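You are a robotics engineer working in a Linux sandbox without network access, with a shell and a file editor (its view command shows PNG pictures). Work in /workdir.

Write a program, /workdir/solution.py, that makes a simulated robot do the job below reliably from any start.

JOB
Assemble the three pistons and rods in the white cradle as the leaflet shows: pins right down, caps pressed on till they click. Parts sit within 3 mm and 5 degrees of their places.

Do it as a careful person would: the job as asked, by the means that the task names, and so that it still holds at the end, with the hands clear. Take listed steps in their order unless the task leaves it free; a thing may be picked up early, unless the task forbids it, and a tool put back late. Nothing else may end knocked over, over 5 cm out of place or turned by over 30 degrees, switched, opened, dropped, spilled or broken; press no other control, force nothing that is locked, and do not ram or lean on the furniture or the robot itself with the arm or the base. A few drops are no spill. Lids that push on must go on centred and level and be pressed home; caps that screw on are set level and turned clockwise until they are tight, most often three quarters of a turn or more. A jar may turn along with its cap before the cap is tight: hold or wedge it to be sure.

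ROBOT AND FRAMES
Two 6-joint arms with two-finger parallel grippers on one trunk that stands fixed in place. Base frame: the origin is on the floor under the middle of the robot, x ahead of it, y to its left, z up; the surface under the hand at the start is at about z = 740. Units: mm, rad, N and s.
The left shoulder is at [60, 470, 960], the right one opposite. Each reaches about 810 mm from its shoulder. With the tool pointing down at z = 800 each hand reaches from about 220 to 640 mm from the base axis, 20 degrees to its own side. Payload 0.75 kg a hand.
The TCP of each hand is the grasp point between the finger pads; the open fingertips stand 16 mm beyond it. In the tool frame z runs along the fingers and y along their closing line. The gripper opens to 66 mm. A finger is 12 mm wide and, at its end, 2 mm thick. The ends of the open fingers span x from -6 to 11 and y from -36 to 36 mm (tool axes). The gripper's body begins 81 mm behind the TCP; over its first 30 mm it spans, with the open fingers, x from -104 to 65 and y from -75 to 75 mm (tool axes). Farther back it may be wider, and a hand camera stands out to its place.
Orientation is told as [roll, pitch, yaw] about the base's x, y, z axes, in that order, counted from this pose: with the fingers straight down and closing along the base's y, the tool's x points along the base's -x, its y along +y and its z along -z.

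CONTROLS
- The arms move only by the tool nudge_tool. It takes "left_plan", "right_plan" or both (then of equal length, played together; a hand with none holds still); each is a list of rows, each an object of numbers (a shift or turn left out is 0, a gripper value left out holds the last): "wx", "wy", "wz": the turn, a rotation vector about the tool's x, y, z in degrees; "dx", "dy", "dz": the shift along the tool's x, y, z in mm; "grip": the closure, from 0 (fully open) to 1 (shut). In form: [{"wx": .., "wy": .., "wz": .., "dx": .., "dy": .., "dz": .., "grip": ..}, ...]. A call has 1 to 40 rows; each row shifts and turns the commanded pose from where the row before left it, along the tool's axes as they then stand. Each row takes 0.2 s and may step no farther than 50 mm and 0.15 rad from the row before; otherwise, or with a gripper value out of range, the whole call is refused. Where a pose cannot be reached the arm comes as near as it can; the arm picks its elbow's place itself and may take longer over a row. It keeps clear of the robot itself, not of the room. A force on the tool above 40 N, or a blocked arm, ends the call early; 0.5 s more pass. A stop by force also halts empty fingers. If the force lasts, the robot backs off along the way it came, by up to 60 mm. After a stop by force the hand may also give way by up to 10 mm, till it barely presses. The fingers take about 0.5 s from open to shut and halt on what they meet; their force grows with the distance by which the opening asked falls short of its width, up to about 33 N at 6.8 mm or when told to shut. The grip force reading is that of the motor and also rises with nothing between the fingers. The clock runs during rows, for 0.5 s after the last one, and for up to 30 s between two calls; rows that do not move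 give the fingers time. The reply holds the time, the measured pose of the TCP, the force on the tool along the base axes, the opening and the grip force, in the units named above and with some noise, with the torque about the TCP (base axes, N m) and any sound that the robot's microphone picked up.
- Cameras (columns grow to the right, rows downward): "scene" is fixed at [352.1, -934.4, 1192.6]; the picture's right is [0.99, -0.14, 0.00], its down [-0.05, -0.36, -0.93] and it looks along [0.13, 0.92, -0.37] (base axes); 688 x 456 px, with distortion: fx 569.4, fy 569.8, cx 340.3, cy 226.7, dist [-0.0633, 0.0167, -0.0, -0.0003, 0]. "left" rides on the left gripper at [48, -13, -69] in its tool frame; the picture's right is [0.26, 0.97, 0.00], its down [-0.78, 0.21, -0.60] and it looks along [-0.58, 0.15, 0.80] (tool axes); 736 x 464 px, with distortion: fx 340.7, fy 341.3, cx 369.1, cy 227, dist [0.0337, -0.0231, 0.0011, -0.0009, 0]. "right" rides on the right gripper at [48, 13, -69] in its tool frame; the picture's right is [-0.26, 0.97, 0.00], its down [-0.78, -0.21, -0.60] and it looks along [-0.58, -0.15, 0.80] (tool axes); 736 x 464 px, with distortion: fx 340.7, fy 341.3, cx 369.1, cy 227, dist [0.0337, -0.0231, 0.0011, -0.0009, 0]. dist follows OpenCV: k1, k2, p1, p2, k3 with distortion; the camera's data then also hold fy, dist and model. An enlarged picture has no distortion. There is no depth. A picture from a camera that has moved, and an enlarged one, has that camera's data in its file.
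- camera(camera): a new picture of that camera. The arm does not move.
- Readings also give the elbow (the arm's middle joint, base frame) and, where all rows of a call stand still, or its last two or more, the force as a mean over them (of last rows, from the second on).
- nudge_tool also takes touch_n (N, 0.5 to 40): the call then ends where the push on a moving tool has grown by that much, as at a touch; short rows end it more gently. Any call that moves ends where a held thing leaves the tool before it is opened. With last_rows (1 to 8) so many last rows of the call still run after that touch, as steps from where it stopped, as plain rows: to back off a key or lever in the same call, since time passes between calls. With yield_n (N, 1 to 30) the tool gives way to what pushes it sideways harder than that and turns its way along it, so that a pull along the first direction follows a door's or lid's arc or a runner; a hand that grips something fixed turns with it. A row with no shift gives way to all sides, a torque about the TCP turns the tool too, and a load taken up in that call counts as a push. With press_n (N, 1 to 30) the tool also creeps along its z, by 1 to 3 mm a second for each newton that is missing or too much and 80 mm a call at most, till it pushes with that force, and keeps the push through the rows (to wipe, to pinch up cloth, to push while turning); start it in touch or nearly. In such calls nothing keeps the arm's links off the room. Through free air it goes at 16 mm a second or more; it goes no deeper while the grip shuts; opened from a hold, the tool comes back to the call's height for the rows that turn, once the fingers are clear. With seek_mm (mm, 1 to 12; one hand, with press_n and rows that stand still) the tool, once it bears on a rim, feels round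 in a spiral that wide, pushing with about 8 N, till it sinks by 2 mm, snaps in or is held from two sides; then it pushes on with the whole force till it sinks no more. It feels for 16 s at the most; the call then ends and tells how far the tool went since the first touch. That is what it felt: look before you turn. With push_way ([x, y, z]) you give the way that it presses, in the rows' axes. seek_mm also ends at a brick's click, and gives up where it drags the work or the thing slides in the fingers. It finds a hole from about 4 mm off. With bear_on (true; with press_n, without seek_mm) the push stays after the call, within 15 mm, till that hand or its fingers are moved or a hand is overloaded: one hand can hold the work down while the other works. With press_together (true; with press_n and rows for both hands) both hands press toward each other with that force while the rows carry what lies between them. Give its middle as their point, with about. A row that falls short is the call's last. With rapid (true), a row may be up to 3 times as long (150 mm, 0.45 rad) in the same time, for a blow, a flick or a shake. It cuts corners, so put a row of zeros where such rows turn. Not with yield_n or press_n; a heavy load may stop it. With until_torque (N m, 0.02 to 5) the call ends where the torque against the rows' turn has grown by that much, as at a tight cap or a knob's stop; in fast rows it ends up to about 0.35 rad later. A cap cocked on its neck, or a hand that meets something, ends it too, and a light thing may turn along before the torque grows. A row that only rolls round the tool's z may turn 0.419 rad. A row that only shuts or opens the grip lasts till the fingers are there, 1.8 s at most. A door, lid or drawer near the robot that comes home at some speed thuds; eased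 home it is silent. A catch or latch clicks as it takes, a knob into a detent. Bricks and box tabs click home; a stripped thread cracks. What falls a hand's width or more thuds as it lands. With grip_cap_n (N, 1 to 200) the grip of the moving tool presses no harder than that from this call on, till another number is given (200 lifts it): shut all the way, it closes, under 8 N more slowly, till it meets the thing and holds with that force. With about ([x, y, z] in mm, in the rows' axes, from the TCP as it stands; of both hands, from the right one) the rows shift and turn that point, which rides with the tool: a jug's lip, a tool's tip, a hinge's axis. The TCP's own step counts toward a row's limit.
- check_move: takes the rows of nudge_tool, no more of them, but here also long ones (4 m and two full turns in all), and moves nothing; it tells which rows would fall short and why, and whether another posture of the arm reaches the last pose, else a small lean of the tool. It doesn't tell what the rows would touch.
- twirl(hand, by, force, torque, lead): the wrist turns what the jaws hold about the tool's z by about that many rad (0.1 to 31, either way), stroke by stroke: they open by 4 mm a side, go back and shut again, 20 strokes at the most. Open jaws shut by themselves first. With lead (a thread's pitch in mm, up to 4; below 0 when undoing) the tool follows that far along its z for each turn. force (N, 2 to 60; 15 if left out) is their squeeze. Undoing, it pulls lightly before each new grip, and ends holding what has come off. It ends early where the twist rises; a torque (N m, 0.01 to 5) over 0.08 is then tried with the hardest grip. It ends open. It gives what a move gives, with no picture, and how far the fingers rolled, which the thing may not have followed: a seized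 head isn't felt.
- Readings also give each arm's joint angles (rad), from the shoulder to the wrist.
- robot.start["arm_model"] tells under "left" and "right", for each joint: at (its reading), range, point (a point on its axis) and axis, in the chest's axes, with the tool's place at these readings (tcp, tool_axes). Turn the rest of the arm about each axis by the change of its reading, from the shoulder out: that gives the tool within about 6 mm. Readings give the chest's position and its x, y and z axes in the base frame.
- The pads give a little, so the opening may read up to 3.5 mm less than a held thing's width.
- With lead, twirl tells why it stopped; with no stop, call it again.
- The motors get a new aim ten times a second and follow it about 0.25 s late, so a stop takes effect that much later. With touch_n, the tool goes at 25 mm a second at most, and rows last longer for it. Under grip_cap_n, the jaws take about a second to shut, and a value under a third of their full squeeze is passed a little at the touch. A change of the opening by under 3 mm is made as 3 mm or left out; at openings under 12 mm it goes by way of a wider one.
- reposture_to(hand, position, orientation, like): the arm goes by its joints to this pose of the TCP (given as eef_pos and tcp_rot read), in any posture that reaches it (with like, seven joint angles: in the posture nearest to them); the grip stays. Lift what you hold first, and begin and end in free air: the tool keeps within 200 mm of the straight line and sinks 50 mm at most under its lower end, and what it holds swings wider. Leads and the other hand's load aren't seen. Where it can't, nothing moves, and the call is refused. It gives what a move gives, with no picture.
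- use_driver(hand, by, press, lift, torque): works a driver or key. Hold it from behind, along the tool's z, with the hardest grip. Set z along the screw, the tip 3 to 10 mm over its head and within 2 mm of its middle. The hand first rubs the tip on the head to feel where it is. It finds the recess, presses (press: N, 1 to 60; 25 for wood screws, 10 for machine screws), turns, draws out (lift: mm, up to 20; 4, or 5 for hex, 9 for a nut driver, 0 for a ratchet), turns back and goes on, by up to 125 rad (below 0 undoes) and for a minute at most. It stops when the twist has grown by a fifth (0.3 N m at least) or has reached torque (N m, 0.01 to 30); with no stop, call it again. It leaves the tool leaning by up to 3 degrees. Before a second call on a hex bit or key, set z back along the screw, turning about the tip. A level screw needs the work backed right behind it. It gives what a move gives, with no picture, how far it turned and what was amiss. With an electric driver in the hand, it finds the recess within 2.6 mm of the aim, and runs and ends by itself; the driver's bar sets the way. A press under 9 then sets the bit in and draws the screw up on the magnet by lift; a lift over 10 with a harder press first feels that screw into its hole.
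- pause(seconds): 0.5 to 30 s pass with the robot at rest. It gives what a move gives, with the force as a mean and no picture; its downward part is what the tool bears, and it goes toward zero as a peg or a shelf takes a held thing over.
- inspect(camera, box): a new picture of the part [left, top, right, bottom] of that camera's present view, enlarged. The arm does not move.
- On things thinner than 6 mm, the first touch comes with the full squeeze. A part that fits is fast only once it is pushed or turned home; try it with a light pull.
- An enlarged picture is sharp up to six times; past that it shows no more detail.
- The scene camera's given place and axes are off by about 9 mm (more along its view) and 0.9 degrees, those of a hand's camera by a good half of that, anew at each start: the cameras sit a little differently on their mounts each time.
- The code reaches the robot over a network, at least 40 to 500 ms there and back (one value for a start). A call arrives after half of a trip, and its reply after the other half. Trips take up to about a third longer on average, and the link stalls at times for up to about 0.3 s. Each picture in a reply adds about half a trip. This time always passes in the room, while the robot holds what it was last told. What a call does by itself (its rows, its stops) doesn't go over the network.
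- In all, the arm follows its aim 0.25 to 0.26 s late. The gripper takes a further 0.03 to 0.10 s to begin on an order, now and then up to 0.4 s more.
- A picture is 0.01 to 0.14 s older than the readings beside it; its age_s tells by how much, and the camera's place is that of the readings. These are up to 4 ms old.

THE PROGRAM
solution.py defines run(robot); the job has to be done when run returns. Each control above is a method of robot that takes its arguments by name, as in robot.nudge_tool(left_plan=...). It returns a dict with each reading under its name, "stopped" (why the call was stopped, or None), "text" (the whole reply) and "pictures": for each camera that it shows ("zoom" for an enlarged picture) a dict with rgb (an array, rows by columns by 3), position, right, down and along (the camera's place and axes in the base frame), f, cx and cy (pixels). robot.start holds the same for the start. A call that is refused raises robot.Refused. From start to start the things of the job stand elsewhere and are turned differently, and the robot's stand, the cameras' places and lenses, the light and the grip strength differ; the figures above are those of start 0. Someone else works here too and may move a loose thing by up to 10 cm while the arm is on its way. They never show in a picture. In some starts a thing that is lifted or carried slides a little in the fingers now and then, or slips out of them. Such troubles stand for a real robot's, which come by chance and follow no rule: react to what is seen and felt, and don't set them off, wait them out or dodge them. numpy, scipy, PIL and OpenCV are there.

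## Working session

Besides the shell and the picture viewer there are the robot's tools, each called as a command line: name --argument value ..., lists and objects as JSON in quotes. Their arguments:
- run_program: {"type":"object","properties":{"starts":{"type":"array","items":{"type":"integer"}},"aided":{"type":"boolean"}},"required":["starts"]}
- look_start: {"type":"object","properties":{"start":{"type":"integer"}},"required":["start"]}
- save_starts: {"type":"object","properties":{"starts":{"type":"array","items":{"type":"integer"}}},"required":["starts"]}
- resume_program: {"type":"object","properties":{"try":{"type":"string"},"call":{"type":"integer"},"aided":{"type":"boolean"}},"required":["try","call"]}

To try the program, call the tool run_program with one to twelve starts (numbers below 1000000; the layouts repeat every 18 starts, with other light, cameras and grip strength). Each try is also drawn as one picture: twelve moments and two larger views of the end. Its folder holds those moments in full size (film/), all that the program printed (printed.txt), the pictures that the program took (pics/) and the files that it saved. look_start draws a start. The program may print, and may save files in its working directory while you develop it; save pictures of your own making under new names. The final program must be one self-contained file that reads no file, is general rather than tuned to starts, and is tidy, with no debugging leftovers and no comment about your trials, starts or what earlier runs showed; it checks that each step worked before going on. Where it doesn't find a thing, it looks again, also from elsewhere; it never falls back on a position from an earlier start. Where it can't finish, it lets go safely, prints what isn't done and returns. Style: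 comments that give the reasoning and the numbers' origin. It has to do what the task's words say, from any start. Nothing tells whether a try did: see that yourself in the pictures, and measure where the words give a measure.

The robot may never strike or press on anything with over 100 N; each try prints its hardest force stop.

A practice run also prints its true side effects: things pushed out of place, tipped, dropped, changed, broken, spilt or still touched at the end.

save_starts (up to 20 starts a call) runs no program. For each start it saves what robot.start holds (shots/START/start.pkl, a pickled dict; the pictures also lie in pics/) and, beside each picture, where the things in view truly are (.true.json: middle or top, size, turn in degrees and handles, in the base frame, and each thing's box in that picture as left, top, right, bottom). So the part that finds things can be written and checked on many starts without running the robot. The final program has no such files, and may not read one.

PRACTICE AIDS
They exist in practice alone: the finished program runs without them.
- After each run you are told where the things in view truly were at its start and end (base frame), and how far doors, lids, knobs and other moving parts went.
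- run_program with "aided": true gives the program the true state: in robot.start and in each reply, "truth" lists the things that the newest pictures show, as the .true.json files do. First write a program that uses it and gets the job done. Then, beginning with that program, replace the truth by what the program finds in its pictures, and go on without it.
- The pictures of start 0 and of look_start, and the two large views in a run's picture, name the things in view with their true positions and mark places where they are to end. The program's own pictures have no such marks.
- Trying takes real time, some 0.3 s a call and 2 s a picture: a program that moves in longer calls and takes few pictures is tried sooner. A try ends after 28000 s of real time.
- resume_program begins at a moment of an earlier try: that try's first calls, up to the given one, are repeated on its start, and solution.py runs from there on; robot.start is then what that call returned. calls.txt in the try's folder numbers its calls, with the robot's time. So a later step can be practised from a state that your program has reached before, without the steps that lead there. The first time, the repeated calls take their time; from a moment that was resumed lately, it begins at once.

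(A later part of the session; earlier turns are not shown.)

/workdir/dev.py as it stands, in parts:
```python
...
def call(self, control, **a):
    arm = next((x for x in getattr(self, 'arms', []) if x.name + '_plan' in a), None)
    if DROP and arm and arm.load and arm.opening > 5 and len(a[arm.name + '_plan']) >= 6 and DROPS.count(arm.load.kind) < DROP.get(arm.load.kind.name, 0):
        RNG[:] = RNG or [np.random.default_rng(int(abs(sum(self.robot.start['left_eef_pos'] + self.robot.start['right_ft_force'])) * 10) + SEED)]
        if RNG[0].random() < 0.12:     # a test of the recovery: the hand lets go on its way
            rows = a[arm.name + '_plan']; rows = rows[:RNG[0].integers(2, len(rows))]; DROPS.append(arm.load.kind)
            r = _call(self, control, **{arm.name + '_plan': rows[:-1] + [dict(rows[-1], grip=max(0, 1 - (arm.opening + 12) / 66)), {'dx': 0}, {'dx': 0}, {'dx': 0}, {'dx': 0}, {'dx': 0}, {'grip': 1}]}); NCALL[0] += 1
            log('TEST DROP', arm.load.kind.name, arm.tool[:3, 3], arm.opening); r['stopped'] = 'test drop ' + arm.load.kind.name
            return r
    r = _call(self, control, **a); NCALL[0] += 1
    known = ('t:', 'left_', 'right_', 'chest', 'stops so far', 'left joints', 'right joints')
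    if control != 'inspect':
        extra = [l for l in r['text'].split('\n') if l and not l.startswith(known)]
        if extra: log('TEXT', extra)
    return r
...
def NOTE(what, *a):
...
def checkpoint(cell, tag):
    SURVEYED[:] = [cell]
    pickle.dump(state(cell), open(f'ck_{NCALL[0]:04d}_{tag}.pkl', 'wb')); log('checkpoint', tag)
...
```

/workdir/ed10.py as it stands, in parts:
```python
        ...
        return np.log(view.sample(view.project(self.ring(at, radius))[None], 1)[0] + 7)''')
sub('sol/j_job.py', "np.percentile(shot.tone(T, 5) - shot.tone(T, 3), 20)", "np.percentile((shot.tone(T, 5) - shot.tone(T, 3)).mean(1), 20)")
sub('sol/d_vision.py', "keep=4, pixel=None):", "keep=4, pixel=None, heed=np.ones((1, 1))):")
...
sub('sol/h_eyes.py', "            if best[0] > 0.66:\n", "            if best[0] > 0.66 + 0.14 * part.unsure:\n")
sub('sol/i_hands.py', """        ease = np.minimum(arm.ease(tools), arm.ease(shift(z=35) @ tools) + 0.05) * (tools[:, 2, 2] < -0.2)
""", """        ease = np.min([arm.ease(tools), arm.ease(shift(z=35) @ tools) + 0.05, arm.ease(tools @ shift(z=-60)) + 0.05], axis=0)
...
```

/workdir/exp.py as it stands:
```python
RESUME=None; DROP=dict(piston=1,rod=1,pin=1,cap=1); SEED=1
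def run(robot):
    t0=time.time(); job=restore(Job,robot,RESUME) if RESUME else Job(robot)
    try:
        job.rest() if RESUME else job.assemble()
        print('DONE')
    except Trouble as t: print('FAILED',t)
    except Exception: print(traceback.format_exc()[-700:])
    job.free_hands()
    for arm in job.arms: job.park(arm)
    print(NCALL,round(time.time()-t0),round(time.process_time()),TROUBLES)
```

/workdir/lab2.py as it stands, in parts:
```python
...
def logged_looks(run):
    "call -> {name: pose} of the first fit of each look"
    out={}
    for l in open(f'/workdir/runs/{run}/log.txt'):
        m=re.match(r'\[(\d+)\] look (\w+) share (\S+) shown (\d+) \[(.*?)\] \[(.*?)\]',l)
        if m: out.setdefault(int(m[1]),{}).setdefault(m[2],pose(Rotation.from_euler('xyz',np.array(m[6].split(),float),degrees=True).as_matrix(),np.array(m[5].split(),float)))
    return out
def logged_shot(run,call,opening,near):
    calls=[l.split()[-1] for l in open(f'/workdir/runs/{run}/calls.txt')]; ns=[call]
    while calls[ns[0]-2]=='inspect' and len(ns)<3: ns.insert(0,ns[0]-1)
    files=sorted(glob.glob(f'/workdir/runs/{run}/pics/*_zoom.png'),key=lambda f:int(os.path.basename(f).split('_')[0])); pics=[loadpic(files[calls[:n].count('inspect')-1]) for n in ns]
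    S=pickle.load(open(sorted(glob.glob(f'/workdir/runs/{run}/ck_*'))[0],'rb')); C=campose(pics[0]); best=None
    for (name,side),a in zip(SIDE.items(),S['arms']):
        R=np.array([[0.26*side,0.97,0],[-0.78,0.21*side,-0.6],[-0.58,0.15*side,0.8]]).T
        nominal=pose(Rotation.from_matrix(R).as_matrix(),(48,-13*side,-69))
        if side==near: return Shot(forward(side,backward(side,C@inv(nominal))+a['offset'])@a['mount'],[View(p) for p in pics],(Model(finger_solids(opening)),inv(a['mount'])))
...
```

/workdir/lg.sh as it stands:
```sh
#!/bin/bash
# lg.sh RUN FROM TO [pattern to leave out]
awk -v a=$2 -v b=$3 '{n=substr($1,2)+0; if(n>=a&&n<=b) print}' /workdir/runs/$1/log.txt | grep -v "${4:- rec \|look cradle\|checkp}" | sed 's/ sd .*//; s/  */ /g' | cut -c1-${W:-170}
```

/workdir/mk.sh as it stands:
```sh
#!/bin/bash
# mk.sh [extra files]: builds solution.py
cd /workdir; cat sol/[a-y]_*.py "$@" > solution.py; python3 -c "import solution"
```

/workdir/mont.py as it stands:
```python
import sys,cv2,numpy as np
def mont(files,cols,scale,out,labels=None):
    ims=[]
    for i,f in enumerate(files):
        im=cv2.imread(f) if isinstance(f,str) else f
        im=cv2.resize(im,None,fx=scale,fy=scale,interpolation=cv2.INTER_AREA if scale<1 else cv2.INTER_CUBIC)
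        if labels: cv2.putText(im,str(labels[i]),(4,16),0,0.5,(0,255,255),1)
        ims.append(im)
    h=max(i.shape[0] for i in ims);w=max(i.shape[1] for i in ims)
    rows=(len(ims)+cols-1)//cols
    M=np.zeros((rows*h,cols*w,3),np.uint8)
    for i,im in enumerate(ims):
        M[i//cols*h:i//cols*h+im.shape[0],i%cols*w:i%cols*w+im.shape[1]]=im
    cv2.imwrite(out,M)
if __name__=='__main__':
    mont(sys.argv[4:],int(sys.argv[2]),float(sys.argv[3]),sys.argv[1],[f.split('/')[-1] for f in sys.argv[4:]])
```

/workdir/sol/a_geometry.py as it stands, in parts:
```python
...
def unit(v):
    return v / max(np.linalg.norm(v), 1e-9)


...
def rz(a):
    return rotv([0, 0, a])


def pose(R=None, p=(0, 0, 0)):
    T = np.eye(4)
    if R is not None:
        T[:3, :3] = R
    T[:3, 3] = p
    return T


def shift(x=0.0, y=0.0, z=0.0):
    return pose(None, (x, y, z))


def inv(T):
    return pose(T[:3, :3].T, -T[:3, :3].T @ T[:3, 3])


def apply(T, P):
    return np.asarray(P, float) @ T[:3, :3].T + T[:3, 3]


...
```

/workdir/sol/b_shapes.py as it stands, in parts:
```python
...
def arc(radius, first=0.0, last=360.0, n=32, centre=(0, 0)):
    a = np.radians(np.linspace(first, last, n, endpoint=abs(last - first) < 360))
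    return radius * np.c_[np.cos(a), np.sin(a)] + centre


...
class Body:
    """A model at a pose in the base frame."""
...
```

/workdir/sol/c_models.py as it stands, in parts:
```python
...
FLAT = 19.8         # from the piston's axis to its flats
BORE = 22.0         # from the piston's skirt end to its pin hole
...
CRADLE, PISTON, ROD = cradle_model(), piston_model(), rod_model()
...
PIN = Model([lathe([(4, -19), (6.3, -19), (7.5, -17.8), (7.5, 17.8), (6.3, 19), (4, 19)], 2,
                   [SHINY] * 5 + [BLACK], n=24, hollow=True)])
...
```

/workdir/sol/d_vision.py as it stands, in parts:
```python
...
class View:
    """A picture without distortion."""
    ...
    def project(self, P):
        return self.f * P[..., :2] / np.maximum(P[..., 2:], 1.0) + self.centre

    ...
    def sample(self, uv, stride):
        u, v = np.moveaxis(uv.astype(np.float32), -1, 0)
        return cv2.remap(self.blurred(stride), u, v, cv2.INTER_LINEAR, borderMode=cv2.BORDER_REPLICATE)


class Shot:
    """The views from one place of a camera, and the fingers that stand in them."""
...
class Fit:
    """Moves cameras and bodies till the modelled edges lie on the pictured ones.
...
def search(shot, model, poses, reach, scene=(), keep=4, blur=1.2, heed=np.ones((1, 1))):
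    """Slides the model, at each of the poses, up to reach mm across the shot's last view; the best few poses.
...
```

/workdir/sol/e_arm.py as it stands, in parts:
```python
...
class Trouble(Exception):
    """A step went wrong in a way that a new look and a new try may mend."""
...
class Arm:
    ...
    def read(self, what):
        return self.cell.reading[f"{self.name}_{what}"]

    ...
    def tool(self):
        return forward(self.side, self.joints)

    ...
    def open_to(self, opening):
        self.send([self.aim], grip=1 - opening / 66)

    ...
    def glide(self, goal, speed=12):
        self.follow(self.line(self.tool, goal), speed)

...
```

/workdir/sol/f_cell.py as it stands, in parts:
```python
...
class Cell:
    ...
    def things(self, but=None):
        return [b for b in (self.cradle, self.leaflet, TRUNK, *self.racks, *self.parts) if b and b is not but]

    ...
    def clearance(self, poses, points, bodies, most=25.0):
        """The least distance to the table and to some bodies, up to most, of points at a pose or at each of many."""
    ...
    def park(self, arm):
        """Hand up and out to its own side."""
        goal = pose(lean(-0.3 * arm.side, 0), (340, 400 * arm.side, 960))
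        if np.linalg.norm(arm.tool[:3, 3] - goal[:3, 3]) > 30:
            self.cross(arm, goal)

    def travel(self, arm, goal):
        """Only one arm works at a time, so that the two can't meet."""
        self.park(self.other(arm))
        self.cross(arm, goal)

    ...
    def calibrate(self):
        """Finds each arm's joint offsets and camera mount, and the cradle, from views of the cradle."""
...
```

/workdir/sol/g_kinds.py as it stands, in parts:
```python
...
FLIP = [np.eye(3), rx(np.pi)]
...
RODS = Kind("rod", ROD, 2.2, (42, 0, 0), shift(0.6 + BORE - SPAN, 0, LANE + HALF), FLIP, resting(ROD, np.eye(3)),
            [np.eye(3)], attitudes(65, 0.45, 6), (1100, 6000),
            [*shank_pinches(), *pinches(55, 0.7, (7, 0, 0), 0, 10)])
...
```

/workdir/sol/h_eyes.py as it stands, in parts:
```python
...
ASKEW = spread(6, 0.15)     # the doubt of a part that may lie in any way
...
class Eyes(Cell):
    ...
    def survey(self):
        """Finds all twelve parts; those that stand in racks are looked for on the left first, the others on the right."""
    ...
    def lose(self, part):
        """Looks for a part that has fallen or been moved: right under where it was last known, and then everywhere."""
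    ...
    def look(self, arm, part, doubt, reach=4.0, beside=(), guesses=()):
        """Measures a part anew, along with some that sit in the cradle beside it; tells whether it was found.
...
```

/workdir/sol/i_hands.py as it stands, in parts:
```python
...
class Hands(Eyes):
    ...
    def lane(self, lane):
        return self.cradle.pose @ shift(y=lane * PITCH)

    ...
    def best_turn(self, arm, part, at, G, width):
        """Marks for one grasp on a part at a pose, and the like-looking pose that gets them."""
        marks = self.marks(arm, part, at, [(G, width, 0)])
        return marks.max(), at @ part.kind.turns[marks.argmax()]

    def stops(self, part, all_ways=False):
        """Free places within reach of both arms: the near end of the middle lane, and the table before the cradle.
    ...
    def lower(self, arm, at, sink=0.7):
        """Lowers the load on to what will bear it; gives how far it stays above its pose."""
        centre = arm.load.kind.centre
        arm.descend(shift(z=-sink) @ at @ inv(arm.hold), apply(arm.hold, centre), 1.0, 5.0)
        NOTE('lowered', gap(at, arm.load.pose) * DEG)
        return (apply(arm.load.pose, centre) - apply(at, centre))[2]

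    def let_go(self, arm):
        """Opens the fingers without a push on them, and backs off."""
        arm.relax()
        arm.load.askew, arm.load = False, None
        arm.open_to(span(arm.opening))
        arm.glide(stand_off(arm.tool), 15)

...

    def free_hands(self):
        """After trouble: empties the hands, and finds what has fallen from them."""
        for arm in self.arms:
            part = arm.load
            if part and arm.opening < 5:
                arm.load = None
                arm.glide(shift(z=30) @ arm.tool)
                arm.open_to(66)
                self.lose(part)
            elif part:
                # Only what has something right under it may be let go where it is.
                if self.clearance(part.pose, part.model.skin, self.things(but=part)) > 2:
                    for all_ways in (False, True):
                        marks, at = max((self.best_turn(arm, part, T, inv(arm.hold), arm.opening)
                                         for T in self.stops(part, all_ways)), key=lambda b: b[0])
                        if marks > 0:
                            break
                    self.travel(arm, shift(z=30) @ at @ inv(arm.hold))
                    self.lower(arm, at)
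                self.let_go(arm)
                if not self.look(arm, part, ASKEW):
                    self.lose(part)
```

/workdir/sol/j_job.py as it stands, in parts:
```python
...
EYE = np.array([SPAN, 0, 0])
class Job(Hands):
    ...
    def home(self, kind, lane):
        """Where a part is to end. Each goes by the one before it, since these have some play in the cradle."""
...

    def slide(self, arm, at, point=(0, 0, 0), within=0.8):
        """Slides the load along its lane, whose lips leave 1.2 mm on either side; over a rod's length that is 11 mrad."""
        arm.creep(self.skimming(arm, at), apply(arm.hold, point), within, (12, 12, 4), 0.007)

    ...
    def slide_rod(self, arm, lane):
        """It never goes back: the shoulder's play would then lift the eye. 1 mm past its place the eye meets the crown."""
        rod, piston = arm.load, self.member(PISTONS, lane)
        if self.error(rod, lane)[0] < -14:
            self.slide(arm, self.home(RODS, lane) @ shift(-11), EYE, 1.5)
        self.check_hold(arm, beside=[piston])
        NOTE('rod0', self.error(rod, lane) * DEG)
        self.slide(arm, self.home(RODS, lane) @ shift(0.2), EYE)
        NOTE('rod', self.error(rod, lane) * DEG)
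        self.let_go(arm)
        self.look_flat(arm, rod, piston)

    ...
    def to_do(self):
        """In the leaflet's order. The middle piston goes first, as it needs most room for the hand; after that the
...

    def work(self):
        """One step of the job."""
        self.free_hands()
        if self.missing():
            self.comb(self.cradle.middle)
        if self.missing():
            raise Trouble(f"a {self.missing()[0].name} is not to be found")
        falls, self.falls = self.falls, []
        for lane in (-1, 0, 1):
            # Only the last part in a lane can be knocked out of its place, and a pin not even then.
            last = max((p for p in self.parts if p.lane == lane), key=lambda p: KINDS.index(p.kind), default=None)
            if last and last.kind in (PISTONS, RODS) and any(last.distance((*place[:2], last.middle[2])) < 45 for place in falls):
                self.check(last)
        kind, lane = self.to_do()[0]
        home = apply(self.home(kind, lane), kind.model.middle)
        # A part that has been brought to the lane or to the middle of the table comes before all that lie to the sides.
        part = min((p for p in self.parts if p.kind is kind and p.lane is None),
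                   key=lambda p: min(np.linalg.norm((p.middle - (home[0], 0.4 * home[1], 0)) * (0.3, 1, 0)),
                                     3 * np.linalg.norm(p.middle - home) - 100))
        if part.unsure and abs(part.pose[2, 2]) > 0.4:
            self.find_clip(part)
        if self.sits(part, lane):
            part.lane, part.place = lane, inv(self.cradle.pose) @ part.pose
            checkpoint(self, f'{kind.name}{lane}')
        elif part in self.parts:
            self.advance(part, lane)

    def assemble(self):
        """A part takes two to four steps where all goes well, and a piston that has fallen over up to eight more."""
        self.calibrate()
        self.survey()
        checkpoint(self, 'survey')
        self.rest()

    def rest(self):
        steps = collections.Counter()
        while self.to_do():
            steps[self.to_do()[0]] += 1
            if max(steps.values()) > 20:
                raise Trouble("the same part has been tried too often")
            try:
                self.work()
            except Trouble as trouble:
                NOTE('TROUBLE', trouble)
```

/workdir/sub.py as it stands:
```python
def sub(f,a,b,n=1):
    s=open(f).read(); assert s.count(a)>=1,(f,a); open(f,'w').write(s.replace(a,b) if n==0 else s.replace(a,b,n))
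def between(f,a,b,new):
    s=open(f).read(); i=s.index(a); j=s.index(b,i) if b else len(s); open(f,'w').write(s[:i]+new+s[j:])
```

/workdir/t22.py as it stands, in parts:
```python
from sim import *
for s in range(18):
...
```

```bash
cd /workdir && grep "sits rod 0" runs/041_start10/log.txt runs/041_start12/log.txt | sed 's/  */ /g' | tail -9; cat > ed11.py <<'E'
from sub import sub, between
sub('sol/j_job.py', "point=(0, 0, 0), within=0.8):", "point=(0, 0, 0), within=0.8, bear=4.0):")
sub('sol/j_job.py', "within, (12, 12, 4), 0.007)", "within, (12, 12, bear), 0.007)")
sub('sol/j_job.py', """        self.slide(arm, self.home(RODS, lane) @ shift(0.2), EYE)
""", """        # The pocket now sets the eye's height; bearing down would only make the big end bind on the lane.
        self.slide(arm, self.home(RODS, lane) @ shift(0.1), EYE, bear=0.5)
""")
between('sol/j_job.py', "    def assemble(self):", None, '''    def assemble(self):
        self.calibrate()
        self.survey()
        checkpoint(self, 'survey')
        self.rest()

    def rest(self):
        # Where all goes well, a part takes up to four steps and the job 20 minutes; a fallen piston takes eight steps more.
        steps, last = collections.Counter(), "it does not come to sit"
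        while self.to_do():
            steps[self.to_do()[0]] += 1
            if max(steps.values()) > 20 or self.reading["t"] > 90 * 60:
                raise Trouble(f"gave up on a {self.to_do()[0][0].name}: {last}")
            try:
                self.work()
            except Trouble as trouble:
                last = trouble
                NOTE('TROUBLE', trouble)

    def withdraw(self):
        """Puts down whatever is still held, and takes both hands clear of the work."""
        for arm in self.arms:
            with contextlib.suppress(Trouble):
                self.free_hand(arm)
        for arm in sorted(self.arms, key=lambda a: abs(a.tool[1, 3])):
            with contextlib.suppress(Trouble):
                self.park(arm)
''')
sub('sol/j_job.py', "        self.free_hands()\n", "        for arm in self.arms:\n            self.free_hand(arm)\n")
between('sol/i_hands.py', "    def free_hands(self):", None, '''    def free_hand(self, arm):
        """After trouble: empties a hand, or finds what has fallen from it."""
        part = arm.load
        if part and arm.opening < 5:
            arm.load = None
            arm.glide(shift(z=30) @ arm.tool)
            arm.open_to(66)
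            self.lose(part)
        elif part:
            # Only what has something right under it may be let go where it is.
            if self.clearance(part.pose, part.model.skin, self.things(but=part)) > 2:
                for all_ways in (False, True):
                    marks, at = max((self.best_turn(arm, part, T, inv(arm.hold), arm.opening)
                                     for T in self.stops(part, all_ways)), key=lambda b: b[0])
                    if marks > 0:
                        break
                self.travel(arm, shift(z=30) @ at @ inv(arm.hold))
                self.lower(arm, at)
            self.let_go(arm)
            if not self.look(arm, part, ASKEW):
                self.lose(part)

''')
sub('exp.py', """    job.free_hands()
    for arm in job.arms: job.park(arm)
""", "    job.withdraw()\n")
E
python3 ed11.py; ./mk.sh dev.py exp.py; python3 t22.py | tail -20 | cut -c1-200
```

```text
runs/041_start10/log.txt:[441] sits rod 0 [ 5.36 -451.07 -29.7 -0.09 -0.09 -35.69]
runs/041_start10/log.txt:[486] sits rod 0 [-3. 2.54 -0.05 0. -0.01 1.34]
runs/041_start10/log.txt:[509] sits rod 0 [-0.02 2.29 -0.01 0.01 -0. 0.25]
runs/041_start10/log.txt:[528] sits rod 0 [-0.7 1.66 -0.01 0.01 -0.01 0.92]
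runs/041_start12/log.txt:[549] sits rod 0 [ 31.97 -431.22 -34.12 0.49 0.02 -19.83]
runs/041_start12/log.txt:[566] sits rod 0 [ 36.49 -435.93 -32.78 0.47 0.04 -19.39]
runs/041_start12/log.txt:[611] sits rod 0 [ 1.69 2.57 -0.04 0.01 0.01 0.48]
runs/041_start12/log.txt:[634] sits rod 0 [ 0.09 0.3 -0.09 -0.01 0.02 0.28]
 0 | L43/44,s L84/28, L47/12,R76/52,s | R58/25,L95/170, R90/150, R34/5,L52/40, | L99/-40, L65/-50,R98/55, L84/55, | R65/170,L100/10, R97/20, R77/140,
 1 | L43/32,R69/41,s L53/48,s L59/16,R93/40, | R56/15,L90/30, R94/10, R59/0,R88/30, | L97/55, L66/-35,R99/-35, L57/-35,R85/55, | R66/0,L99/150, R100/10, R65/-5,R99/30,
 2 | L43/28,R68/41,s L55/48,s L59/16,R93/40, | R58/5,L90/30, R94/15, R87/150, | L97/55, L66/-35,R99/-35, L57/-35,R86/60, | R66/-5,L99/150, R96/5, R86/15,
 3 | L42/28,R66/48,s L68/40, L58/12,R92/40, | R58/15,L92/25, R93/20, R56/30, | L99/-50, L66/-50,R99/40, L56/-50,R84/55, | R66/0,L100/30, R97/10, R86/20,
 4 | L37/28,R58/48,s L63/44, L52/16,R90/52, | R54/30,L90/30, R91/20, R45/10,R71/40, | L98/55, L65/-50,R98/45, L57/-50,R85/55, | R66/5,L99/150, R96/10, R84/160,
 5 | L43/28,R68/41,s L62/40, L59/12,R93/40, | R60/5,L91/25, R94/15, R69/30, | L98/60, L66/-50,R99/-35, L57/-50,R85/55, | R66/-18,L100/30, R96/5, R82/20,
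 6 | L36/24,L57/41,s L80/28, L51/12,R84/40, | R57/20,L93/20, R90/25, R24/30,R42/45, | L99/-45, L65/-50,R98/-45, L77/60, | R66/5,L100/20, R97/15, R63/5,R97/150,
 7 | L40/24,R62/48,s L77/28, L58/16,R95/40, | R60/10,L93/20, R92/15, R58/45, | L99/-45, L66/-50,R99/-40, L74/65, | R66/0,L100/20, R97/10, R67/150,
 8 | L40/28,R63/44,s L57/44, L56/28,R95/40, | R54/30,L90/30, R93/15, R53/5,R81/35, | L97/55, L66/-50,R99/-40, L56/-50,R85/55, | R66/0,L99/150, R98/10, R65/-5,R98/150,
 9 | L42/44,s L84/28, L55/12,R88/40, | R57/25,L94/15, R92/20, R32/25,R62/45, | L99/45, L65/-50,R98/-45, L84/55, | R66/5,L100/15, R98/15, R92/145,
10 | L36/24,L57/41,s L80/28, L51/12,R84/40, | R59/15,L93/20, R91/25, R41/45, | L99/-45, L65/-50,R98/-45, L77/60, | R66/10,L100/20, R95/10, R64/5,R97/150,
11 | L42/32,R67/44,s L49/48,s L59/20,R93/40, | R54/20,L88/30, R94/10, R54/0,R82/35, | L85/55, L66/-40,R99/-35, L57/-40,R85/55, | R66/0,L99/150, R96/5, R75/165,
12 | L38/24,L59/41,s L79/28, L51/12,R83/40, | R57/30,L94/170, R91/150, R21/150,L36/45, | L99/45, L65/-50,R98/50, L83/55, | R66/10,L100/15, R96/15, R63/5,L97/150,
13 | L40/28,R63/41,s L58/32,s L58/24,R96/40, | R59/5,L91/30, R93/20, R48/0,R72/40, | L98/60, L66/-50,R99/-40, L57/-50,R85/55, | L97/150, R98/10, R93/160,
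14 | L39/28,R62/48,s L68/40, L56/24,R94/40, | R58/170,L92/25, R93/20, R46/10,R71/40, | L99/-50, L65/-50,R98/-40, L57/-50,R85/55, | R66/0,L100/30, R97/10, R79/160,
15 | L42/28,R67/48,s L72/32, L59/12,R93/40, | R59/10,L92/25, R93/15, R54/20,R89/150, | L99/-50, L66/-50,R99/40, L57/-50,R85/55, | R66/0,L100/25, R99/10, R67/165,
16 | L41/32,R64/45,s L55/44,s L58/12,R92/40, | R56/25,L91/30, R93/15, R47/5,R72/40, | L98/55, L66/-50,R99/-40, L57/-50,R85/55, | L99/30, R99/10, R66/35,
17 | L46/28,R73/44, L56/44, L60/16,R94/40, | R57/15,L90/30, R95/10, R87/30, | L98/55, L66/-50,R99/35, L64/-50,R96/60, | R66/-5,L100/30, R99/5, R66/-5,R99/155,
```

```bash
cd /workdir && sed -i '1s/.*/RESUME=None; DROP=dict(piston=2,rod=2,pin=2,cap=2); SEED=2/' exp.py && sed -i 's/RNG\[0\].random() < 0.12/RNG[0].random() < 0.15/' dev.py && ./mk.sh dev.py exp.py
```

```text
(no output)
```

run_program --starts '[15,16,17,19,24,26]'

```text
start 15: the program ran to its end; ended at 575 s after 205 calls; force stops 0; side effects: none; picture: runs/042_start15/film.png
truly, at the start (base frame, mm): piston middle [585.0, 372.0, 779.0], turned -87.0 degrees; connecting rod middle [609.0, -229.0, 748.0], turned -96.0 degrees; gudgeon pin middle [454.0, 303.0, 763.0], turned -87.0 degrees; piston middle [590.0, 282.0, 779.0], turned -87.0 degrees; connecting rod middle [593.0, -315.0, 748.0], turned -87.0 degrees; gudgeon pin middle [457.0, 255.0, 763.0], turned -87.0 degrees; piston middle [595.0, 192.0, 779.0], turned -87.0 degrees; connecting rod middle [629.0, -399.0, 748.0], turned -89.0 degrees; gudgeon pin middle [460.0, 207.0, 763.0], turned -87.0 degrees; big-end cap middle [495.0, -245.0, 748.0], turned -89.0 degrees; big-end cap middle [415.0, -222.0, 748.0], turned -101.0 degrees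; big-end cap middle [429.0, -345.0, 748.0], turned -93.0 degrees
truly, at the end (base frame, mm): piston middle [585.0, 372.0, 779.0], turned -87.0 degrees; connecting rod middle [609.0, -229.0, 748.0], turned -96.0 degrees; gudgeon pin middle [454.0, 303.0, 763.0], turned -87.0 degrees; piston middle [733.0, 129.0, 766.0], turned 144.0 degrees; connecting rod middle [593.0, -315.0, 748.0], turned -87.0 degrees; gudgeon pin middle [457.0, 255.0, 763.0], turned -87.0 degrees; piston middle [626.0, -15.0, 779.0], turned -86.0 degrees; connecting rod middle [629.0, -399.0, 748.0], turned -89.0 degrees; gudgeon pin middle [460.0, 207.0, 763.0], turned -87.0 degrees; big-end cap middle [495.0, -245.0, 748.0], turned -89.0 degrees; big-end cap middle [415.0, -222.0, 748.0], turned -101.0 degrees; big-end cap middle [429.0, -345.0, 748.0], turned -93.0 degrees
FAILED gave up on a piston: no hand can take the piston where it lies
[205] 821 312 ['145 test drop piston', '170 no hand can take the piston where it lie', '172 no hand can take the piston where it lie', '174 no hand can take the piston where it lie', '176 no hand can take the piston where it lie', '178 no hand can take the piston where it lie', '180 no hand can take the piston where it lie', '182 no hand can take the piston where it lie', '184 no hand can take the piston where it lie', '186 no hand can take the piston where it lie', '188 no hand can take the piston where it lie', '190 no hand can take the piston where it lie', '192 no hand can take the piston where it lie', '194 no hand can take the piston where it lie', '196 no hand can take the piston where it lie', '198 no hand can take the piston where it lie', '200 no hand can take the piston where it lie', '202 no hand can take the piston where it lie', '204 no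 hand can take the piston where it lie']

start 16: the program ran to its end; ended at 2190 s after 1196 calls; force stops 0; side effects: none; picture: runs/042_start16/film.png
truly, at the start (base frame, mm): piston middle [618.0, 362.0, 779.0], turned -90.0 degrees; connecting rod middle [669.0, -225.0, 748.0], turned -82.0 degrees; gudgeon pin middle [485.0, 298.0, 763.0], turned -90.0 degrees; piston middle [619.0, 272.0, 779.0], turned -90.0 degrees; connecting rod middle [593.0, -320.0, 748.0], turned -90.0 degrees; gudgeon pin middle [485.0, 250.0, 763.0], turned -90.0 degrees; piston middle [620.0, 182.0, 779.0], turned -90.0 degrees; connecting rod middle [638.0, -424.0, 748.0], turned -95.0 degrees; gudgeon pin middle [486.0, 202.0, 763.0], turned -90.0 degrees; big-end cap middle [343.0, -102.0, 748.0], turned -122.0 degrees; big-end cap middle [402.0, -197.0, 748.0], turned -113.0 degrees; big-end cap middle [477.0, -424.0, 748.0], turned -107.0 degrees
truly, at the end (base frame, mm): piston middle [643.0, -118.0, 779.0], turned -90.0 degrees; connecting rod middle [581.0, 60.0, 778.0], turned -89.0 degrees; gudgeon pin middle [639.0, -29.0, 780.0], turned -123.0 degrees; piston middle [642.0, 61.0, 779.0], turned -90.0 degrees; connecting rod middle [582.0, -118.0, 778.0], turned -90.0 degrees; gudgeon pin middle [639.0, -118.0, 780.0], turned 169.0 degrees; piston middle [642.0, -29.0, 779.0], turned -90.0 degrees; connecting rod middle [581.0, -28.0, 779.0], turned -90.0 degrees; gudgeon pin middle [638.0, 61.0, 780.0], turned -133.0 degrees; big-end cap middle [522.0, 60.0, 779.0], turned -89.0 degrees; big-end cap middle [523.0, -118.0, 779.0], turned -90.0 degrees; big-end cap middle [522.0, -28.0, 779.0], turned -90.0 degrees
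DONE
[1196] 2611 372 ['273 the piston sits too badly in the fingers', '324 test drop piston', '371 test drop piston', '476 test drop rod', '536 test drop rod', '811 test drop pin', '888 test drop pin', '1037 test drop cap']

start 17: the program ran to its end; ended at 2648 s after 2333 calls; force stops 0; side effects: none; picture: runs/042_start17/film.png
truly, at the start (base frame, mm): piston middle [608.0, 349.0, 779.0], turned -90.0 degrees; connecting rod middle [641.0, -240.0, 748.0], turned -71.0 degrees; gudgeon pin middle [474.0, 287.0, 763.0], turned -90.0 degrees; piston middle [608.0, 259.0, 779.0], turned -90.0 degrees; connecting rod middle [594.0, -349.0, 748.0], turned -84.0 degrees; gudgeon pin middle [474.0, 239.0, 763.0], turned -90.0 degrees; piston middle [608.0, 169.0, 779.0], turned -90.0 degrees; connecting rod middle [693.0, -456.0, 748.0], turned -79.0 degrees; gudgeon pin middle [474.0, 191.0, 763.0], turned -90.0 degrees; big-end cap middle [388.0, -219.0, 748.0], turned -63.0 degrees; big-end cap middle [462.0, -297.0, 748.0], turned -117.0 degrees; big-end cap middle [387.0, -372.0, 748.0], turned -81.0 degrees
truly, at the end (base frame, mm): piston middle [629.0, -131.0, 779.0], turned -89.0 degrees; connecting rod middle [566.0, 48.0, 778.0], turned -89.0 degrees; gudgeon pin middle [453.0, -37.0, 789.0], turned 1.0 degrees; piston middle [627.0, 49.0, 779.0], turned -90.0 degrees; connecting rod middle [567.0, -132.0, 778.0], turned -90.0 degrees; gudgeon pin middle [624.0, -131.0, 780.0], turned -165.0 degrees; piston middle [629.0, -40.0, 779.0], turned 90.0 degrees; connecting rod middle [565.0, -40.0, 778.0], turned -89.0 degrees; gudgeon pin middle [624.0, 49.0, 780.0], turned -168.0 degrees; big-end cap middle [388.0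, -219.0, 748.0], turned -63.0 degrees; big-end cap middle [462.0, -297.0, 748.0], turned -117.0 degrees; big-end cap middle [387.0, -372.0, 748.0], turned -81.0 degrees
FAILED gave up on a pin: the pin did not go into its hole
[2333] 3344 248 ['78 test drop piston', '93 test drop piston', '329 test drop rod', '393 test drop rod', '497 test drop pin', '511 the held thing left the tool; the comman', '635 test drop pin', '756 the pin did not go into its hole', '866 the pin did not go into its hole', '973 the pin did not go into its hole', '1005 the held thing left the tool; the comman', '1056 the pin is not where it was', '1143 the pin did not go into its hole', '1245 the pin did not go into its hole', '1354 the pin did not go into its hole', '1460 the pin did not go into its hole', '1560 the pin did not go into its hole', '1661 the pin did not go into its hole', '1767 the pin did not go into its hole', '1875 the pin did not go into its hole', '1986 the pin did not go into its hole', '2009 the held thing left the tool; the comman', '2122 the pin did not go into its hole', '2218 the pin did not go into its hole', '2319 the pin did not go into its hole']

start 19: the program ran to its end; ended at 1119 s after 762 calls; force stops 0; side effects: none; picture: runs/042_start19/film.png
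truly, at the start (base frame, mm): piston middle [609.0, 351.0, 779.0], turned -89.0 degrees; connecting rod middle [646.0, -235.0, 748.0], turned -85.0 degrees; gudgeon pin middle [476.0, 286.0, 763.0], turned -89.0 degrees; piston middle [611.0, 261.0, 779.0], turned -89.0 degrees; connecting rod middle [598.0, -333.0, 748.0], turned -97.0 degrees; gudgeon pin middle [477.0, 238.0, 763.0], turned -89.0 degrees; piston middle [613.0, 171.0, 779.0], turned -89.0 degrees; connecting rod middle [584.0, -414.0, 748.0], turned -89.0 degrees; gudgeon pin middle [479.0, 190.0, 763.0], turned -89.0 degrees; big-end cap middle [453.0, -233.0, 748.0], turned -110.0 degrees; big-end cap middle [529.0, -244.0, 748.0], turned -100.0 degrees; big-end cap middle [374.0, -412.0, 748.0], turned -72.0 degrees
truly, at the end (base frame, mm): piston middle [641.0, -128.0, 779.0], turned 91.0 degrees; connecting rod middle [576.0, 50.0, 778.0], turned -89.0 degrees; gudgeon pin middle [476.0, 286.0, 763.0], turned -89.0 degrees; piston middle [637.0, 51.0, 779.0], turned -89.0 degrees; connecting rod middle [579.0, -130.0, 778.0], turned -89.0 degrees; gudgeon pin middle [619.0, -114.0, 806.0], turned 45.0 degrees; piston middle [639.0, -38.0, 779.0], turned -88.0 degrees; connecting rod middle [576.0, -39.0, 778.0], turned -89.0 degrees; gudgeon pin middle [633.0, 51.0, 780.0], turned -146.0 degrees; big-end cap middle [453.0, -233.0, 748.0], turned -110.0 degrees; big-end cap middle [529.0, -244.0, 748.0], turned -100.0 degrees; big-end cap middle [374.0, -412.0, 748.0], turned -72.0 degrees
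FAILED gave up on a pin: no hand can take the pin where it lies
[762] 1337 183 ['155 the piston sits too badly in the fingers', '209 test drop piston', '226 test drop piston', '292 test drop rod', '376 test drop rod', '644 the pin did not go into its hole', '646 test drop pin', '656 no hand can take the pin where it lies', '662 no hand can take the pin where it lies', '668 no hand can take the pin where it lies', '674 no hand can take the pin where it lies', '680 no hand can take the pin where it lies', '686 no hand can take the pin where it lies', '692 no hand can take the pin where it lies', '698 no hand can take the pin where it lies', '707 no hand can take the pin where it lies', '713 no hand can take the pin where it lies', '719 no hand can take the pin where it lies', '725 no hand can take the pin where it lies', '734 no hand can take the pin where it lies', '740 no hand can take the pin where it lies', '746 no hand can take the pin where it lies', '755 no hand can take the pin where it lies', '761 no hand can take the pin where it lies']

start 24: the program ran to its end; ended at 1435 s after 962 calls; force stops 0; side effects: none; picture: runs/042_start24/film.png
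truly, at the start (base frame, mm): piston middle [576.0, 402.0, 779.0], turned -84.0 degrees; connecting rod middle [643.0, -179.0, 748.0], turned -81.0 degrees; gudgeon pin middle [450.0, 326.0, 763.0], turned -84.0 degrees; piston middle [586.0, 312.0, 779.0], turned -84.0 degrees; connecting rod middle [676.0, -282.0, 748.0], turned -79.0 degrees; gudgeon pin middle [455.0, 278.0, 763.0], turned -84.0 degrees; piston middle [595.0, 223.0, 779.0], turned -84.0 degrees; connecting rod middle [698.0, -376.0, 748.0], turned -82.0 degrees; gudgeon pin middle [460.0, 230.0, 763.0], turned -84.0 degrees; big-end cap middle [440.0, -172.0, 748.0], turned -56.0 degrees; big-end cap middle [504.0, -207.0, 748.0], turned -63.0 degrees; big-end cap middle [397.0, -329.0, 748.0], turned -44.0 degrees
truly, at the end (base frame, mm): piston middle [648.0, -74.0, 779.0], turned -84.0 degrees; connecting rod middle [568.0, 98.0, 778.0], turned -84.0 degrees; gudgeon pin middle [634.0, 17.0, 780.0], turned 175.0 degrees; piston middle [629.0, 105.0, 779.0], turned -84.0 degrees; connecting rod middle [587.0, -80.0, 778.0], turned -85.0 degrees; gudgeon pin middle [644.0, -75.0, 780.0], turned -88.0 degrees; piston middle [638.0, 17.0, 779.0], turned -84.0 degrees; connecting rod middle [577.0, 10.0, 778.0], turned -84.0 degrees; gudgeon pin middle [625.0, 104.0, 780.0], turned 106.0 degrees; big-end cap middle [509.0, 92.0, 779.0], turned -84.0 degrees; big-end cap middle [528.0, -85.0, 779.0], turned -85.0 degrees; big-end cap middle [519.0, 4.0, 779.0], turned -84.0 degrees
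DONE
[962] 1687 81 ['200 the held thing left the tool; the comman', '248 test drop rod', '281 the rod is not where it was', '292 test drop rod', '358 the held thing left the tool; the comman', '479 test drop pin', '595 test drop pin']

start 26: the program ran to its end; ended at 1688 s after 1149 calls; force stops 1, the hardest at 40 N; side effects: none; picture: runs/042_start26/film.png
truly, at the start (base frame, mm): piston middle [603.0, 362.0, 779.0], turned -87.0 degrees; connecting rod middle [692.0, -226.0, 748.0], turned -79.0 degrees; gudgeon pin middle [472.0, 293.0, 763.0], turned -87.0 degrees; piston middle [607.0, 272.0, 779.0], turned -87.0 degrees; connecting rod middle [625.0, -326.0, 748.0], turned -95.0 degrees; gudgeon pin middle [474.0, 245.0, 763.0], turned -87.0 degrees; piston middle [612.0, 182.0, 779.0], turned -87.0 degrees; connecting rod middle [649.0, -444.0, 748.0], turned -94.0 degrees; gudgeon pin middle [477.0, 197.0, 763.0], turned -87.0 degrees; big-end cap middle [392.0, -126.0, 748.0], turned -50.0 degrees; big-end cap middle [488.0, -249.0, 748.0], turned -49.0 degrees; big-end cap middle [394.0, -352.0, 748.0], turned -55.0 degrees
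truly, at the end (base frame, mm): piston middle [639.0, 64.0, 779.0], turned -87.0 degrees; connecting rod middle [578.0, 60.0, 779.0], turned -86.0 degrees; gudgeon pin middle [640.0, -27.0, 780.0], turned 37.0 degrees; piston middle [648.0, -115.0, 779.0], turned -87.0 degrees; connecting rod middle [587.0, -120.0, 778.0], turned -86.0 degrees; gudgeon pin middle [645.0, -116.0, 780.0], turned 37.0 degrees; piston middle [644.0, -27.0, 779.0], turned -87.0 degrees; connecting rod middle [583.0, -30.0, 778.0], turned -87.0 degrees; gudgeon pin middle [635.0, 64.0, 780.0], turned -122.0 degrees; big-end cap middle [519.0, 56.0, 779.0], turned -86.0 degrees; big-end cap middle [529.0, -123.0, 779.0], turned -86.0 degrees; big-end cap middle [524.0, -33.0, 779.0], turned -87.0 degrees
DONE
[1149] 2117 140 ['116 test drop piston', '139 the held thing left the tool; the comman', '208 the piston sits too badly in the fingers', '230 test drop piston', '251 the force on the tool passed its limit a', '285 the held thing left the tool; the comman']
```

```bash
cd /workdir; for r in 17 19 16 26; do echo $r; grep "found\|TEST DROP\|clip\|plan piston\|TROUBLE" runs/042_start$r/log.txt | awk '{n=substr($1,2)+0; if(n<400) print}' | grep -v "test drop\| rod" | sed 's/  */ /g' | cut -c1-130; done
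```

```text
17
[69] plan piston 0 0.46 left x 41 z -1 lean 32 roll 0 spun [-157.2 -0. 47.3] [ 0. -14.7 -0. ]
[77] TEST DROP piston [625.66 164.39 822.07] 0.0
[82] found piston [587.5 164.8 778.8] [-0.1 -0.1 -0.5] False False
[82] plan piston 0 0.46 left x 41 z -1 lean 32 roll 0 spun [-157.2 -0. 47.3] [ 0. -14.7 0. ]
[92] TEST DROP piston [620.35 156.58 848.84] 0.0
[100] found piston [568.2 164.8 757. ] [ 179.8 -14.6 -164.5] False True
[106] clip 0.16788653 0.5437454470406982
[109] plan piston 0 0.34 left x 14 z -7 lean-20 roll -7 [-253.8 0. 19.3] [ -0. -14.7 0. ]
[132] plan piston 0 0.63 right x 34 z -6 lean 36 roll 7 [-27.4 0. 47.9] [0. 0. 0.]
[189] plan piston 1 0.5 left x 17 z 1 lean 44 roll 0 spun [-11.4 90. 47.9] [0. 0. 0.]
[244] plan piston -1 0.6 left x 45 z -7 lean 16 roll 0 [-253.8 0. 19.3] [ -0. -14.7 0. ]
[263] plan piston -1 0.94 right x 47 z -5 lean 40 roll 0 [ 0.6 -90. 37.7] [0. 0. 0.]
19
[71] plan piston 0 0.43 left x 41 z -1 lean 36 roll 0 spun [-157.2 0. 47.3] [ -0. -14.7 -0. ]
[93] plan piston 0 0.72 right x 35 z -5 lean 48 roll 7 [-11.4 0. 47.9] [0. 0. 0.]
[143] plan piston 1 0.56 left x 15 z 4 lean 48 roll 0 spun [-11.4 90. 47.9] [0. 0. 0.]
[155] TROUBLE the piston sits too badly in the fingers
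[164] plan piston 1 0.69 left x 15 z 2 lean 40 roll 7 spun [ 0.6 90. 37.7] [0. 0. 0.]
[195] plan piston -1 0.59 left x 45 z -7 lean 16 roll 0 [-253.8 0. 19.3] [ -0. -14.7 -0. ]
[208] TEST DROP piston [626.15 306.05 841.71] 0.0
[213] found piston [586. 352.2 784.9] [17. 0.3 -0.7] True True
[216] clip 0.30110815 0.6665078473022795
[216] plan piston -1 0.59 left x 46 z -6 lean 24 roll 0 [-253.8 0. 19.3] [ -0. -14.7 -0. ]
[225] TEST DROP piston [633.03 348.01 808.81] 55.2
[229] plan piston -1 0.58 left x 41 z -2 lean 28 roll 7 spun [-157.2 0. 47.3] [ -0. -14.7 -0. ]
[252] plan piston -1 0.96 right x 41 z 0 lean 40 roll 0 spun [ 0.6 -90. 37.7] [0. 0. 0.]
16
[81] plan piston 0 0.38 left x 41 z -2 lean 28 roll 0 spun [-157.2 -0. 47.3] [ 0. -14.7 -0. ]
[106] plan piston 0 0.6 right x 17 z 0 lean 41 roll-15 spun [-11.4 -0. 47.9] [0. 0. 0.]
[153] plan piston 1 0.53 left x 17 z -2 lean 28 roll 0 spun [-27.4 90. 47.9] [0. 0. 0.]
[251] found piston [686.6 72.8 758.9] [-148. -39.5 168.8] True True
[263] plan piston 1 0.21 left x 37 z 1 lean-97 roll-45 [-228.8 0. 0. ] [ 90. -90. 0.]
[273] TROUBLE the piston sits too badly in the fingers
[285] found piston [398.1 188.8 790.3] [-132.9 89.7 103.7] False True
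[285] plan piston 1 0.97 left x 35 z -5 lean 48 roll 0 [-157.2 -0. 47.3] [ 0. -14.7 0. ]
[313] clip 0.28750813 0.38433009700129045
[313] plan piston 1 0.83 left x 17 z 0 lean 40 roll 0 spun [ 0.6 90. 37.7] [0. 0. 0.]
[323] TEST DROP piston [462.42 -20.58 835.16] 0.0
[333] found piston [435.5 -36.6 758.5] [179.8 -14.8 170.8] False True
[337] clip 0.08461843 0.7841806226701995
[337] plan piston 1 0.35 right x 7 z 4 lean168 roll-15 [-228.8 -0. 51.7] [-90. 90. 0.]
[359] plan piston 1 0.77 left x 22 z -4 lean 60 roll 0 [ 0.6 90. 41.7] [0. 0. 0.]
[370] TEST DROP piston [387.04 -18.62 825.48] 0.0
[376] found piston [381.6 -4.3 790.3] [ 78.7 89.7 175.4] False False
[376] plan piston 1 0.79 left x 17 z 0 lean 40 roll 0 spun [ 0.6 90. 37.7] [0. 0. 0.]
26
[81] plan piston 0 0.39 left x 41 z -1 lean 36 roll 0 spun [-157.2 0. 47.3] [ 0. -14.7 -0. ]
[103] plan piston 0 0.63 right x 11 z -5 lean 44 roll 7 [-11.4 0. 47.9] [0. 0. 0.]
[115] TEST DROP piston [463.96 -38.95 813.92] 55.2
[130] plan piston 0 0.63 right x 11 z -5 lean 44 roll 7 [-11.4 0. 47.9] [0. 0. 0.]
[139] TROUBLE the right arm was stopped: stopped in row 7 (right hand): the held thing left the tool; the commanded pose is now th
[143] found piston [465.1 -35.5 786.7] [ 0.4 -14.8 10.8] False False
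[143] plan piston 0 0.57 right x 20 z -5 lean 40 roll 7 [-27.4 0. 47.9] [0. 0. 0.]
[196] plan piston 1 0.58 left x 15 z 4 lean 48 roll 0 spun [-11.4 90. 47.9] [0. 0. 0.]
[208] TROUBLE the piston sits too badly in the fingers
[217] plan piston 1 0.75 left x 36 z -4 lean 52 roll -7 [-11.4 90. 47.9] [0. 0. 0.]
[229] TEST DROP piston [508.2 89.52 855.96] 0.0
[237] found piston [557. 108.8 759.2] [ -0. -14.9 88. ] False True
[241] clip 0.028761977 0.794039272934712
[241] plan piston 1 0.31 left x 19 z 2 lean-152 roll -0 spun [-246.5 182.3 19.3] [180. -14.7 45. ]
[251] TROUBLE the left arm was stopped: stopped in row 1 (left hand): the force on the tool passed its limit at 40 N (the readings
[251] plan piston 1 0.31 left x 19 z -1 lean-136 roll -0 spun [-246.5 182.3 19.3] [180. -14.7 45. ]
[272] plan piston 1 0.48 left x 34 z 6 lean148 roll 0 [-228.8 200. 51.7] [135. 90. 0.]
[285] TROUBLE the left arm was stopped: stopped in row 11 (left hand): the held thing left the tool; the commanded pose is now the
[296] found piston [404.9 419.1 759.4] [-179.5 -14.9 -71.8] False True
[296] plan piston 1 0.44 left x 45 z -7 lean 16 roll 0 [-253.8 -0. 19.3] [ 0. -14.7 0. ]
[314] plan piston 1 0.67 left x 20 z -6 lean 36 roll -7 [-11.4 90. 47.9] [0. 0. 0.]
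[359] clip 0.13417023 0.5726604955394474
[362] clip 0.11771564 0.22274183173565074
[365] plan piston -1 0.55 left x 34 z 6 lean148 roll 0 [-228.8 -0. 51.7] [90. 90. 0.]
[385] plan piston -1 0.95 right x 41 z 0 lean 40 roll 0 spun [ 0.6 -90. 37.7] [0. 0. 0.]
```

```bash
cd /workdir && cat > pics.py <<'E'
import glob,os,sys,shutil
out=[]
for a in sys.argv[3:]:
    r,c=a.split('/'); r=glob.glob(f'runs/{r.split("_")[0]}_start{r.split("_")[1]}')[0]
    calls=[l.split()[-1] for l in open(r+'/calls.txt')]
    files=sorted(glob.glob(r+'/pics/*_zoom.png'),key=lambda f:int(os.path.basename(f).split('_')[0]))
    out.append('viz/'+a.replace('/','_')+'.png'); shutil.copy(files[calls[:int(c)].count('inspect')-1],out[-1])
os.system(f'python3 mont.py m.png {sys.argv[1]} {sys.argv[2]} '+' '.join(out))
E
python3 pics.py 4 0.45 042_17/106 042_17/109 042_19/216 042_16/313 042_16/337 042_26/241 042_26/359 042_26/362; W=140 ./lg.sh 042_start17 103 110 "cradle\|creep"; W=140 ./lg.sh 042_start26 352 366 "cradle\|creep\|share 0.[0-5]"
```

```text
[105] look piston share 0.85 shown 1050 [568.3 165.1 758.9] [-180. -15.1 -165.1] moved [-0.49 0.32 0.01 0.83 0.13 -0.2 ]
[106] clip 0.16788653 0.5437454470406982
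[108] look piston share 0.90 shown 860 [567.7 164.9 759. ] [ -0.3 -14.9 -165.1] moved [ 0.64 0.07 -0.08 -0.34 0.25 0.02]
[109] sits piston 0 [ -40.42 210.27 -19.35 -21.38 -2.38 -163.51]
[109] plan piston 0 0.34 left x 14 z -7 lean-20 roll -7 [-253.8 0. 19.3] [ -0. -14.7 0. ]
[356] look piston share 0.68 shown 1947 [617.3 58.8 778.4] [ 0.1 -1.1 2.9] moved [ 0.79 0.33 0.22 0.16 -1.26 0.32]
[356] sits piston 1 [ 0.79 0.33 0.22 0.16 -1.26 0.32]
[356] checkpoint piston1
[358] look piston share 0.87 shown 937 [404.9 419.2 758.8] [178.7 -14.9 -72. ] moved [-0.28 -0.01 0.56 -1.84 -0.02 0.16]
[359] clip 0.13417023 0.5726604955394474
[361] look piston share 0.88 shown 1001 [405.1 419.3 758.5] [-179.3 -14.9 -72. ] moved [-0.11 -0.25 0.29 2.04 0.03 -0.02]
[362] clip 0.11771564 0.22274183173565074
[364] look piston share 0.87 shown 959 [405.4 419.8 758.6] [-179. -14.8 -71.9] moved [-0.29 -0.42 -0.24 0.25 -0.13 -0.04]
[365] sits piston -1 [-194.68 550.6 -20.04 136.15 -103.36 18.65]
[365] plan piston -1 0.55 left x 34 z 6 lean148 roll 0 [-228.8 -0. 51.7] [90. 90. 0.]
```

View /workdir/m.png

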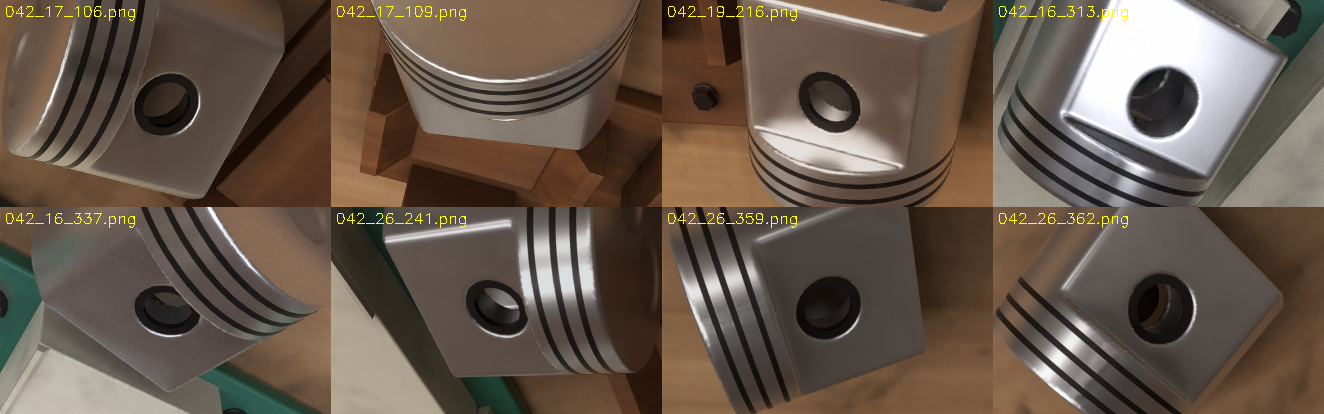

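```bash
cd /workdir && cat > t48.py <<'E'
exec(open('lab2.py').read())
D=pickle.load(open('holes2.pkl','rb')); tiles=[]
for r,c,side,flip in ((17,106,1,1),(19,216,1,1),(16,313,-1,0),(16,337,-1,1),(26,241,1,1),(26,359,1,1),(26,362,1,1)):
    run=f'042_start{r}'; L=logged_looks(run); shot=logged_shot(run,c,66,side); s2=Shot(shot.pose,shot.views[-2:-1],(PIN,shift(z=-100)))
    b=Body(PISTON,L[c-1]['piston']); b.pose=search(s2,PISTON,[b.pose],12)[0]; sh=Fit([s2],{b:ASKEW},[],[b],3.0).share[b]
    v=shot.views[-1]; T=inv(shot.pose)@b.pose; up=T@pose(FLIP[int(inv(T)[2,3]<0)]); m=up@shift(BORE,0,FLAT-0.3)
    ang=np.degrees(np.arccos(unit(inv(m)[:3,3])[2])); D.append((v.rgb.astype(np.uint8),v.f,v.centre,T,flip,ang)); print(r,c,sh,ang)
pickle.dump(D,open('holes3.pkl','wb'))
for rgb,f,c,L,flip,ang in D:
    if not flip or ang>55: continue
    v=View(dict(rgb=rgb,f=f,cx=c[0],cy=c[1])); m=L@pose(FLIP[int(inv(L)[2,3]<0)])@shift(BORE,0,FLAT-0.3); d=unit(inv(m)[:3,3])
    g=(np.indices((250,250)).transpose(1,2,0)-124.5)*0.1; P=np.dstack([g,np.zeros((250,250))])@rz(np.arctan2(d[1],d[0])).T
    t=np.ascontiguousarray((255*(v.sample(v.project(apply(m,P)),1)[...,::-1]/255)**0.6).astype(np.uint8))
    for r in (60,81): 
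        for p in arc(r,n=24): cv2.circle(t,tuple((p+124.5).astype(int).tolist()),1,(0,0,255),-1)
    tiles.append(t)
tiles+=[tiles[0]*0]*(-len(tiles)%5); cv2.imwrite('m.png',np.vstack([np.hstack(tiles[i:i+5]) for i in range(0,len(tiles),5)]))
E
python3 t48.py
```

```text
17 106 0.8508064516129032 31.0239451863255
19 216 0.8721374045801527 38.163993962930434
16 313 0.8 21.815496571576837
16 337 0.8496868475991649 45.03141153169638
26 241 0.8444444444444444 45.530455471228954
26 359 0.8723849372384938 32.85857241993927
26 362 0.8796296296296297 12.751979807510573
```

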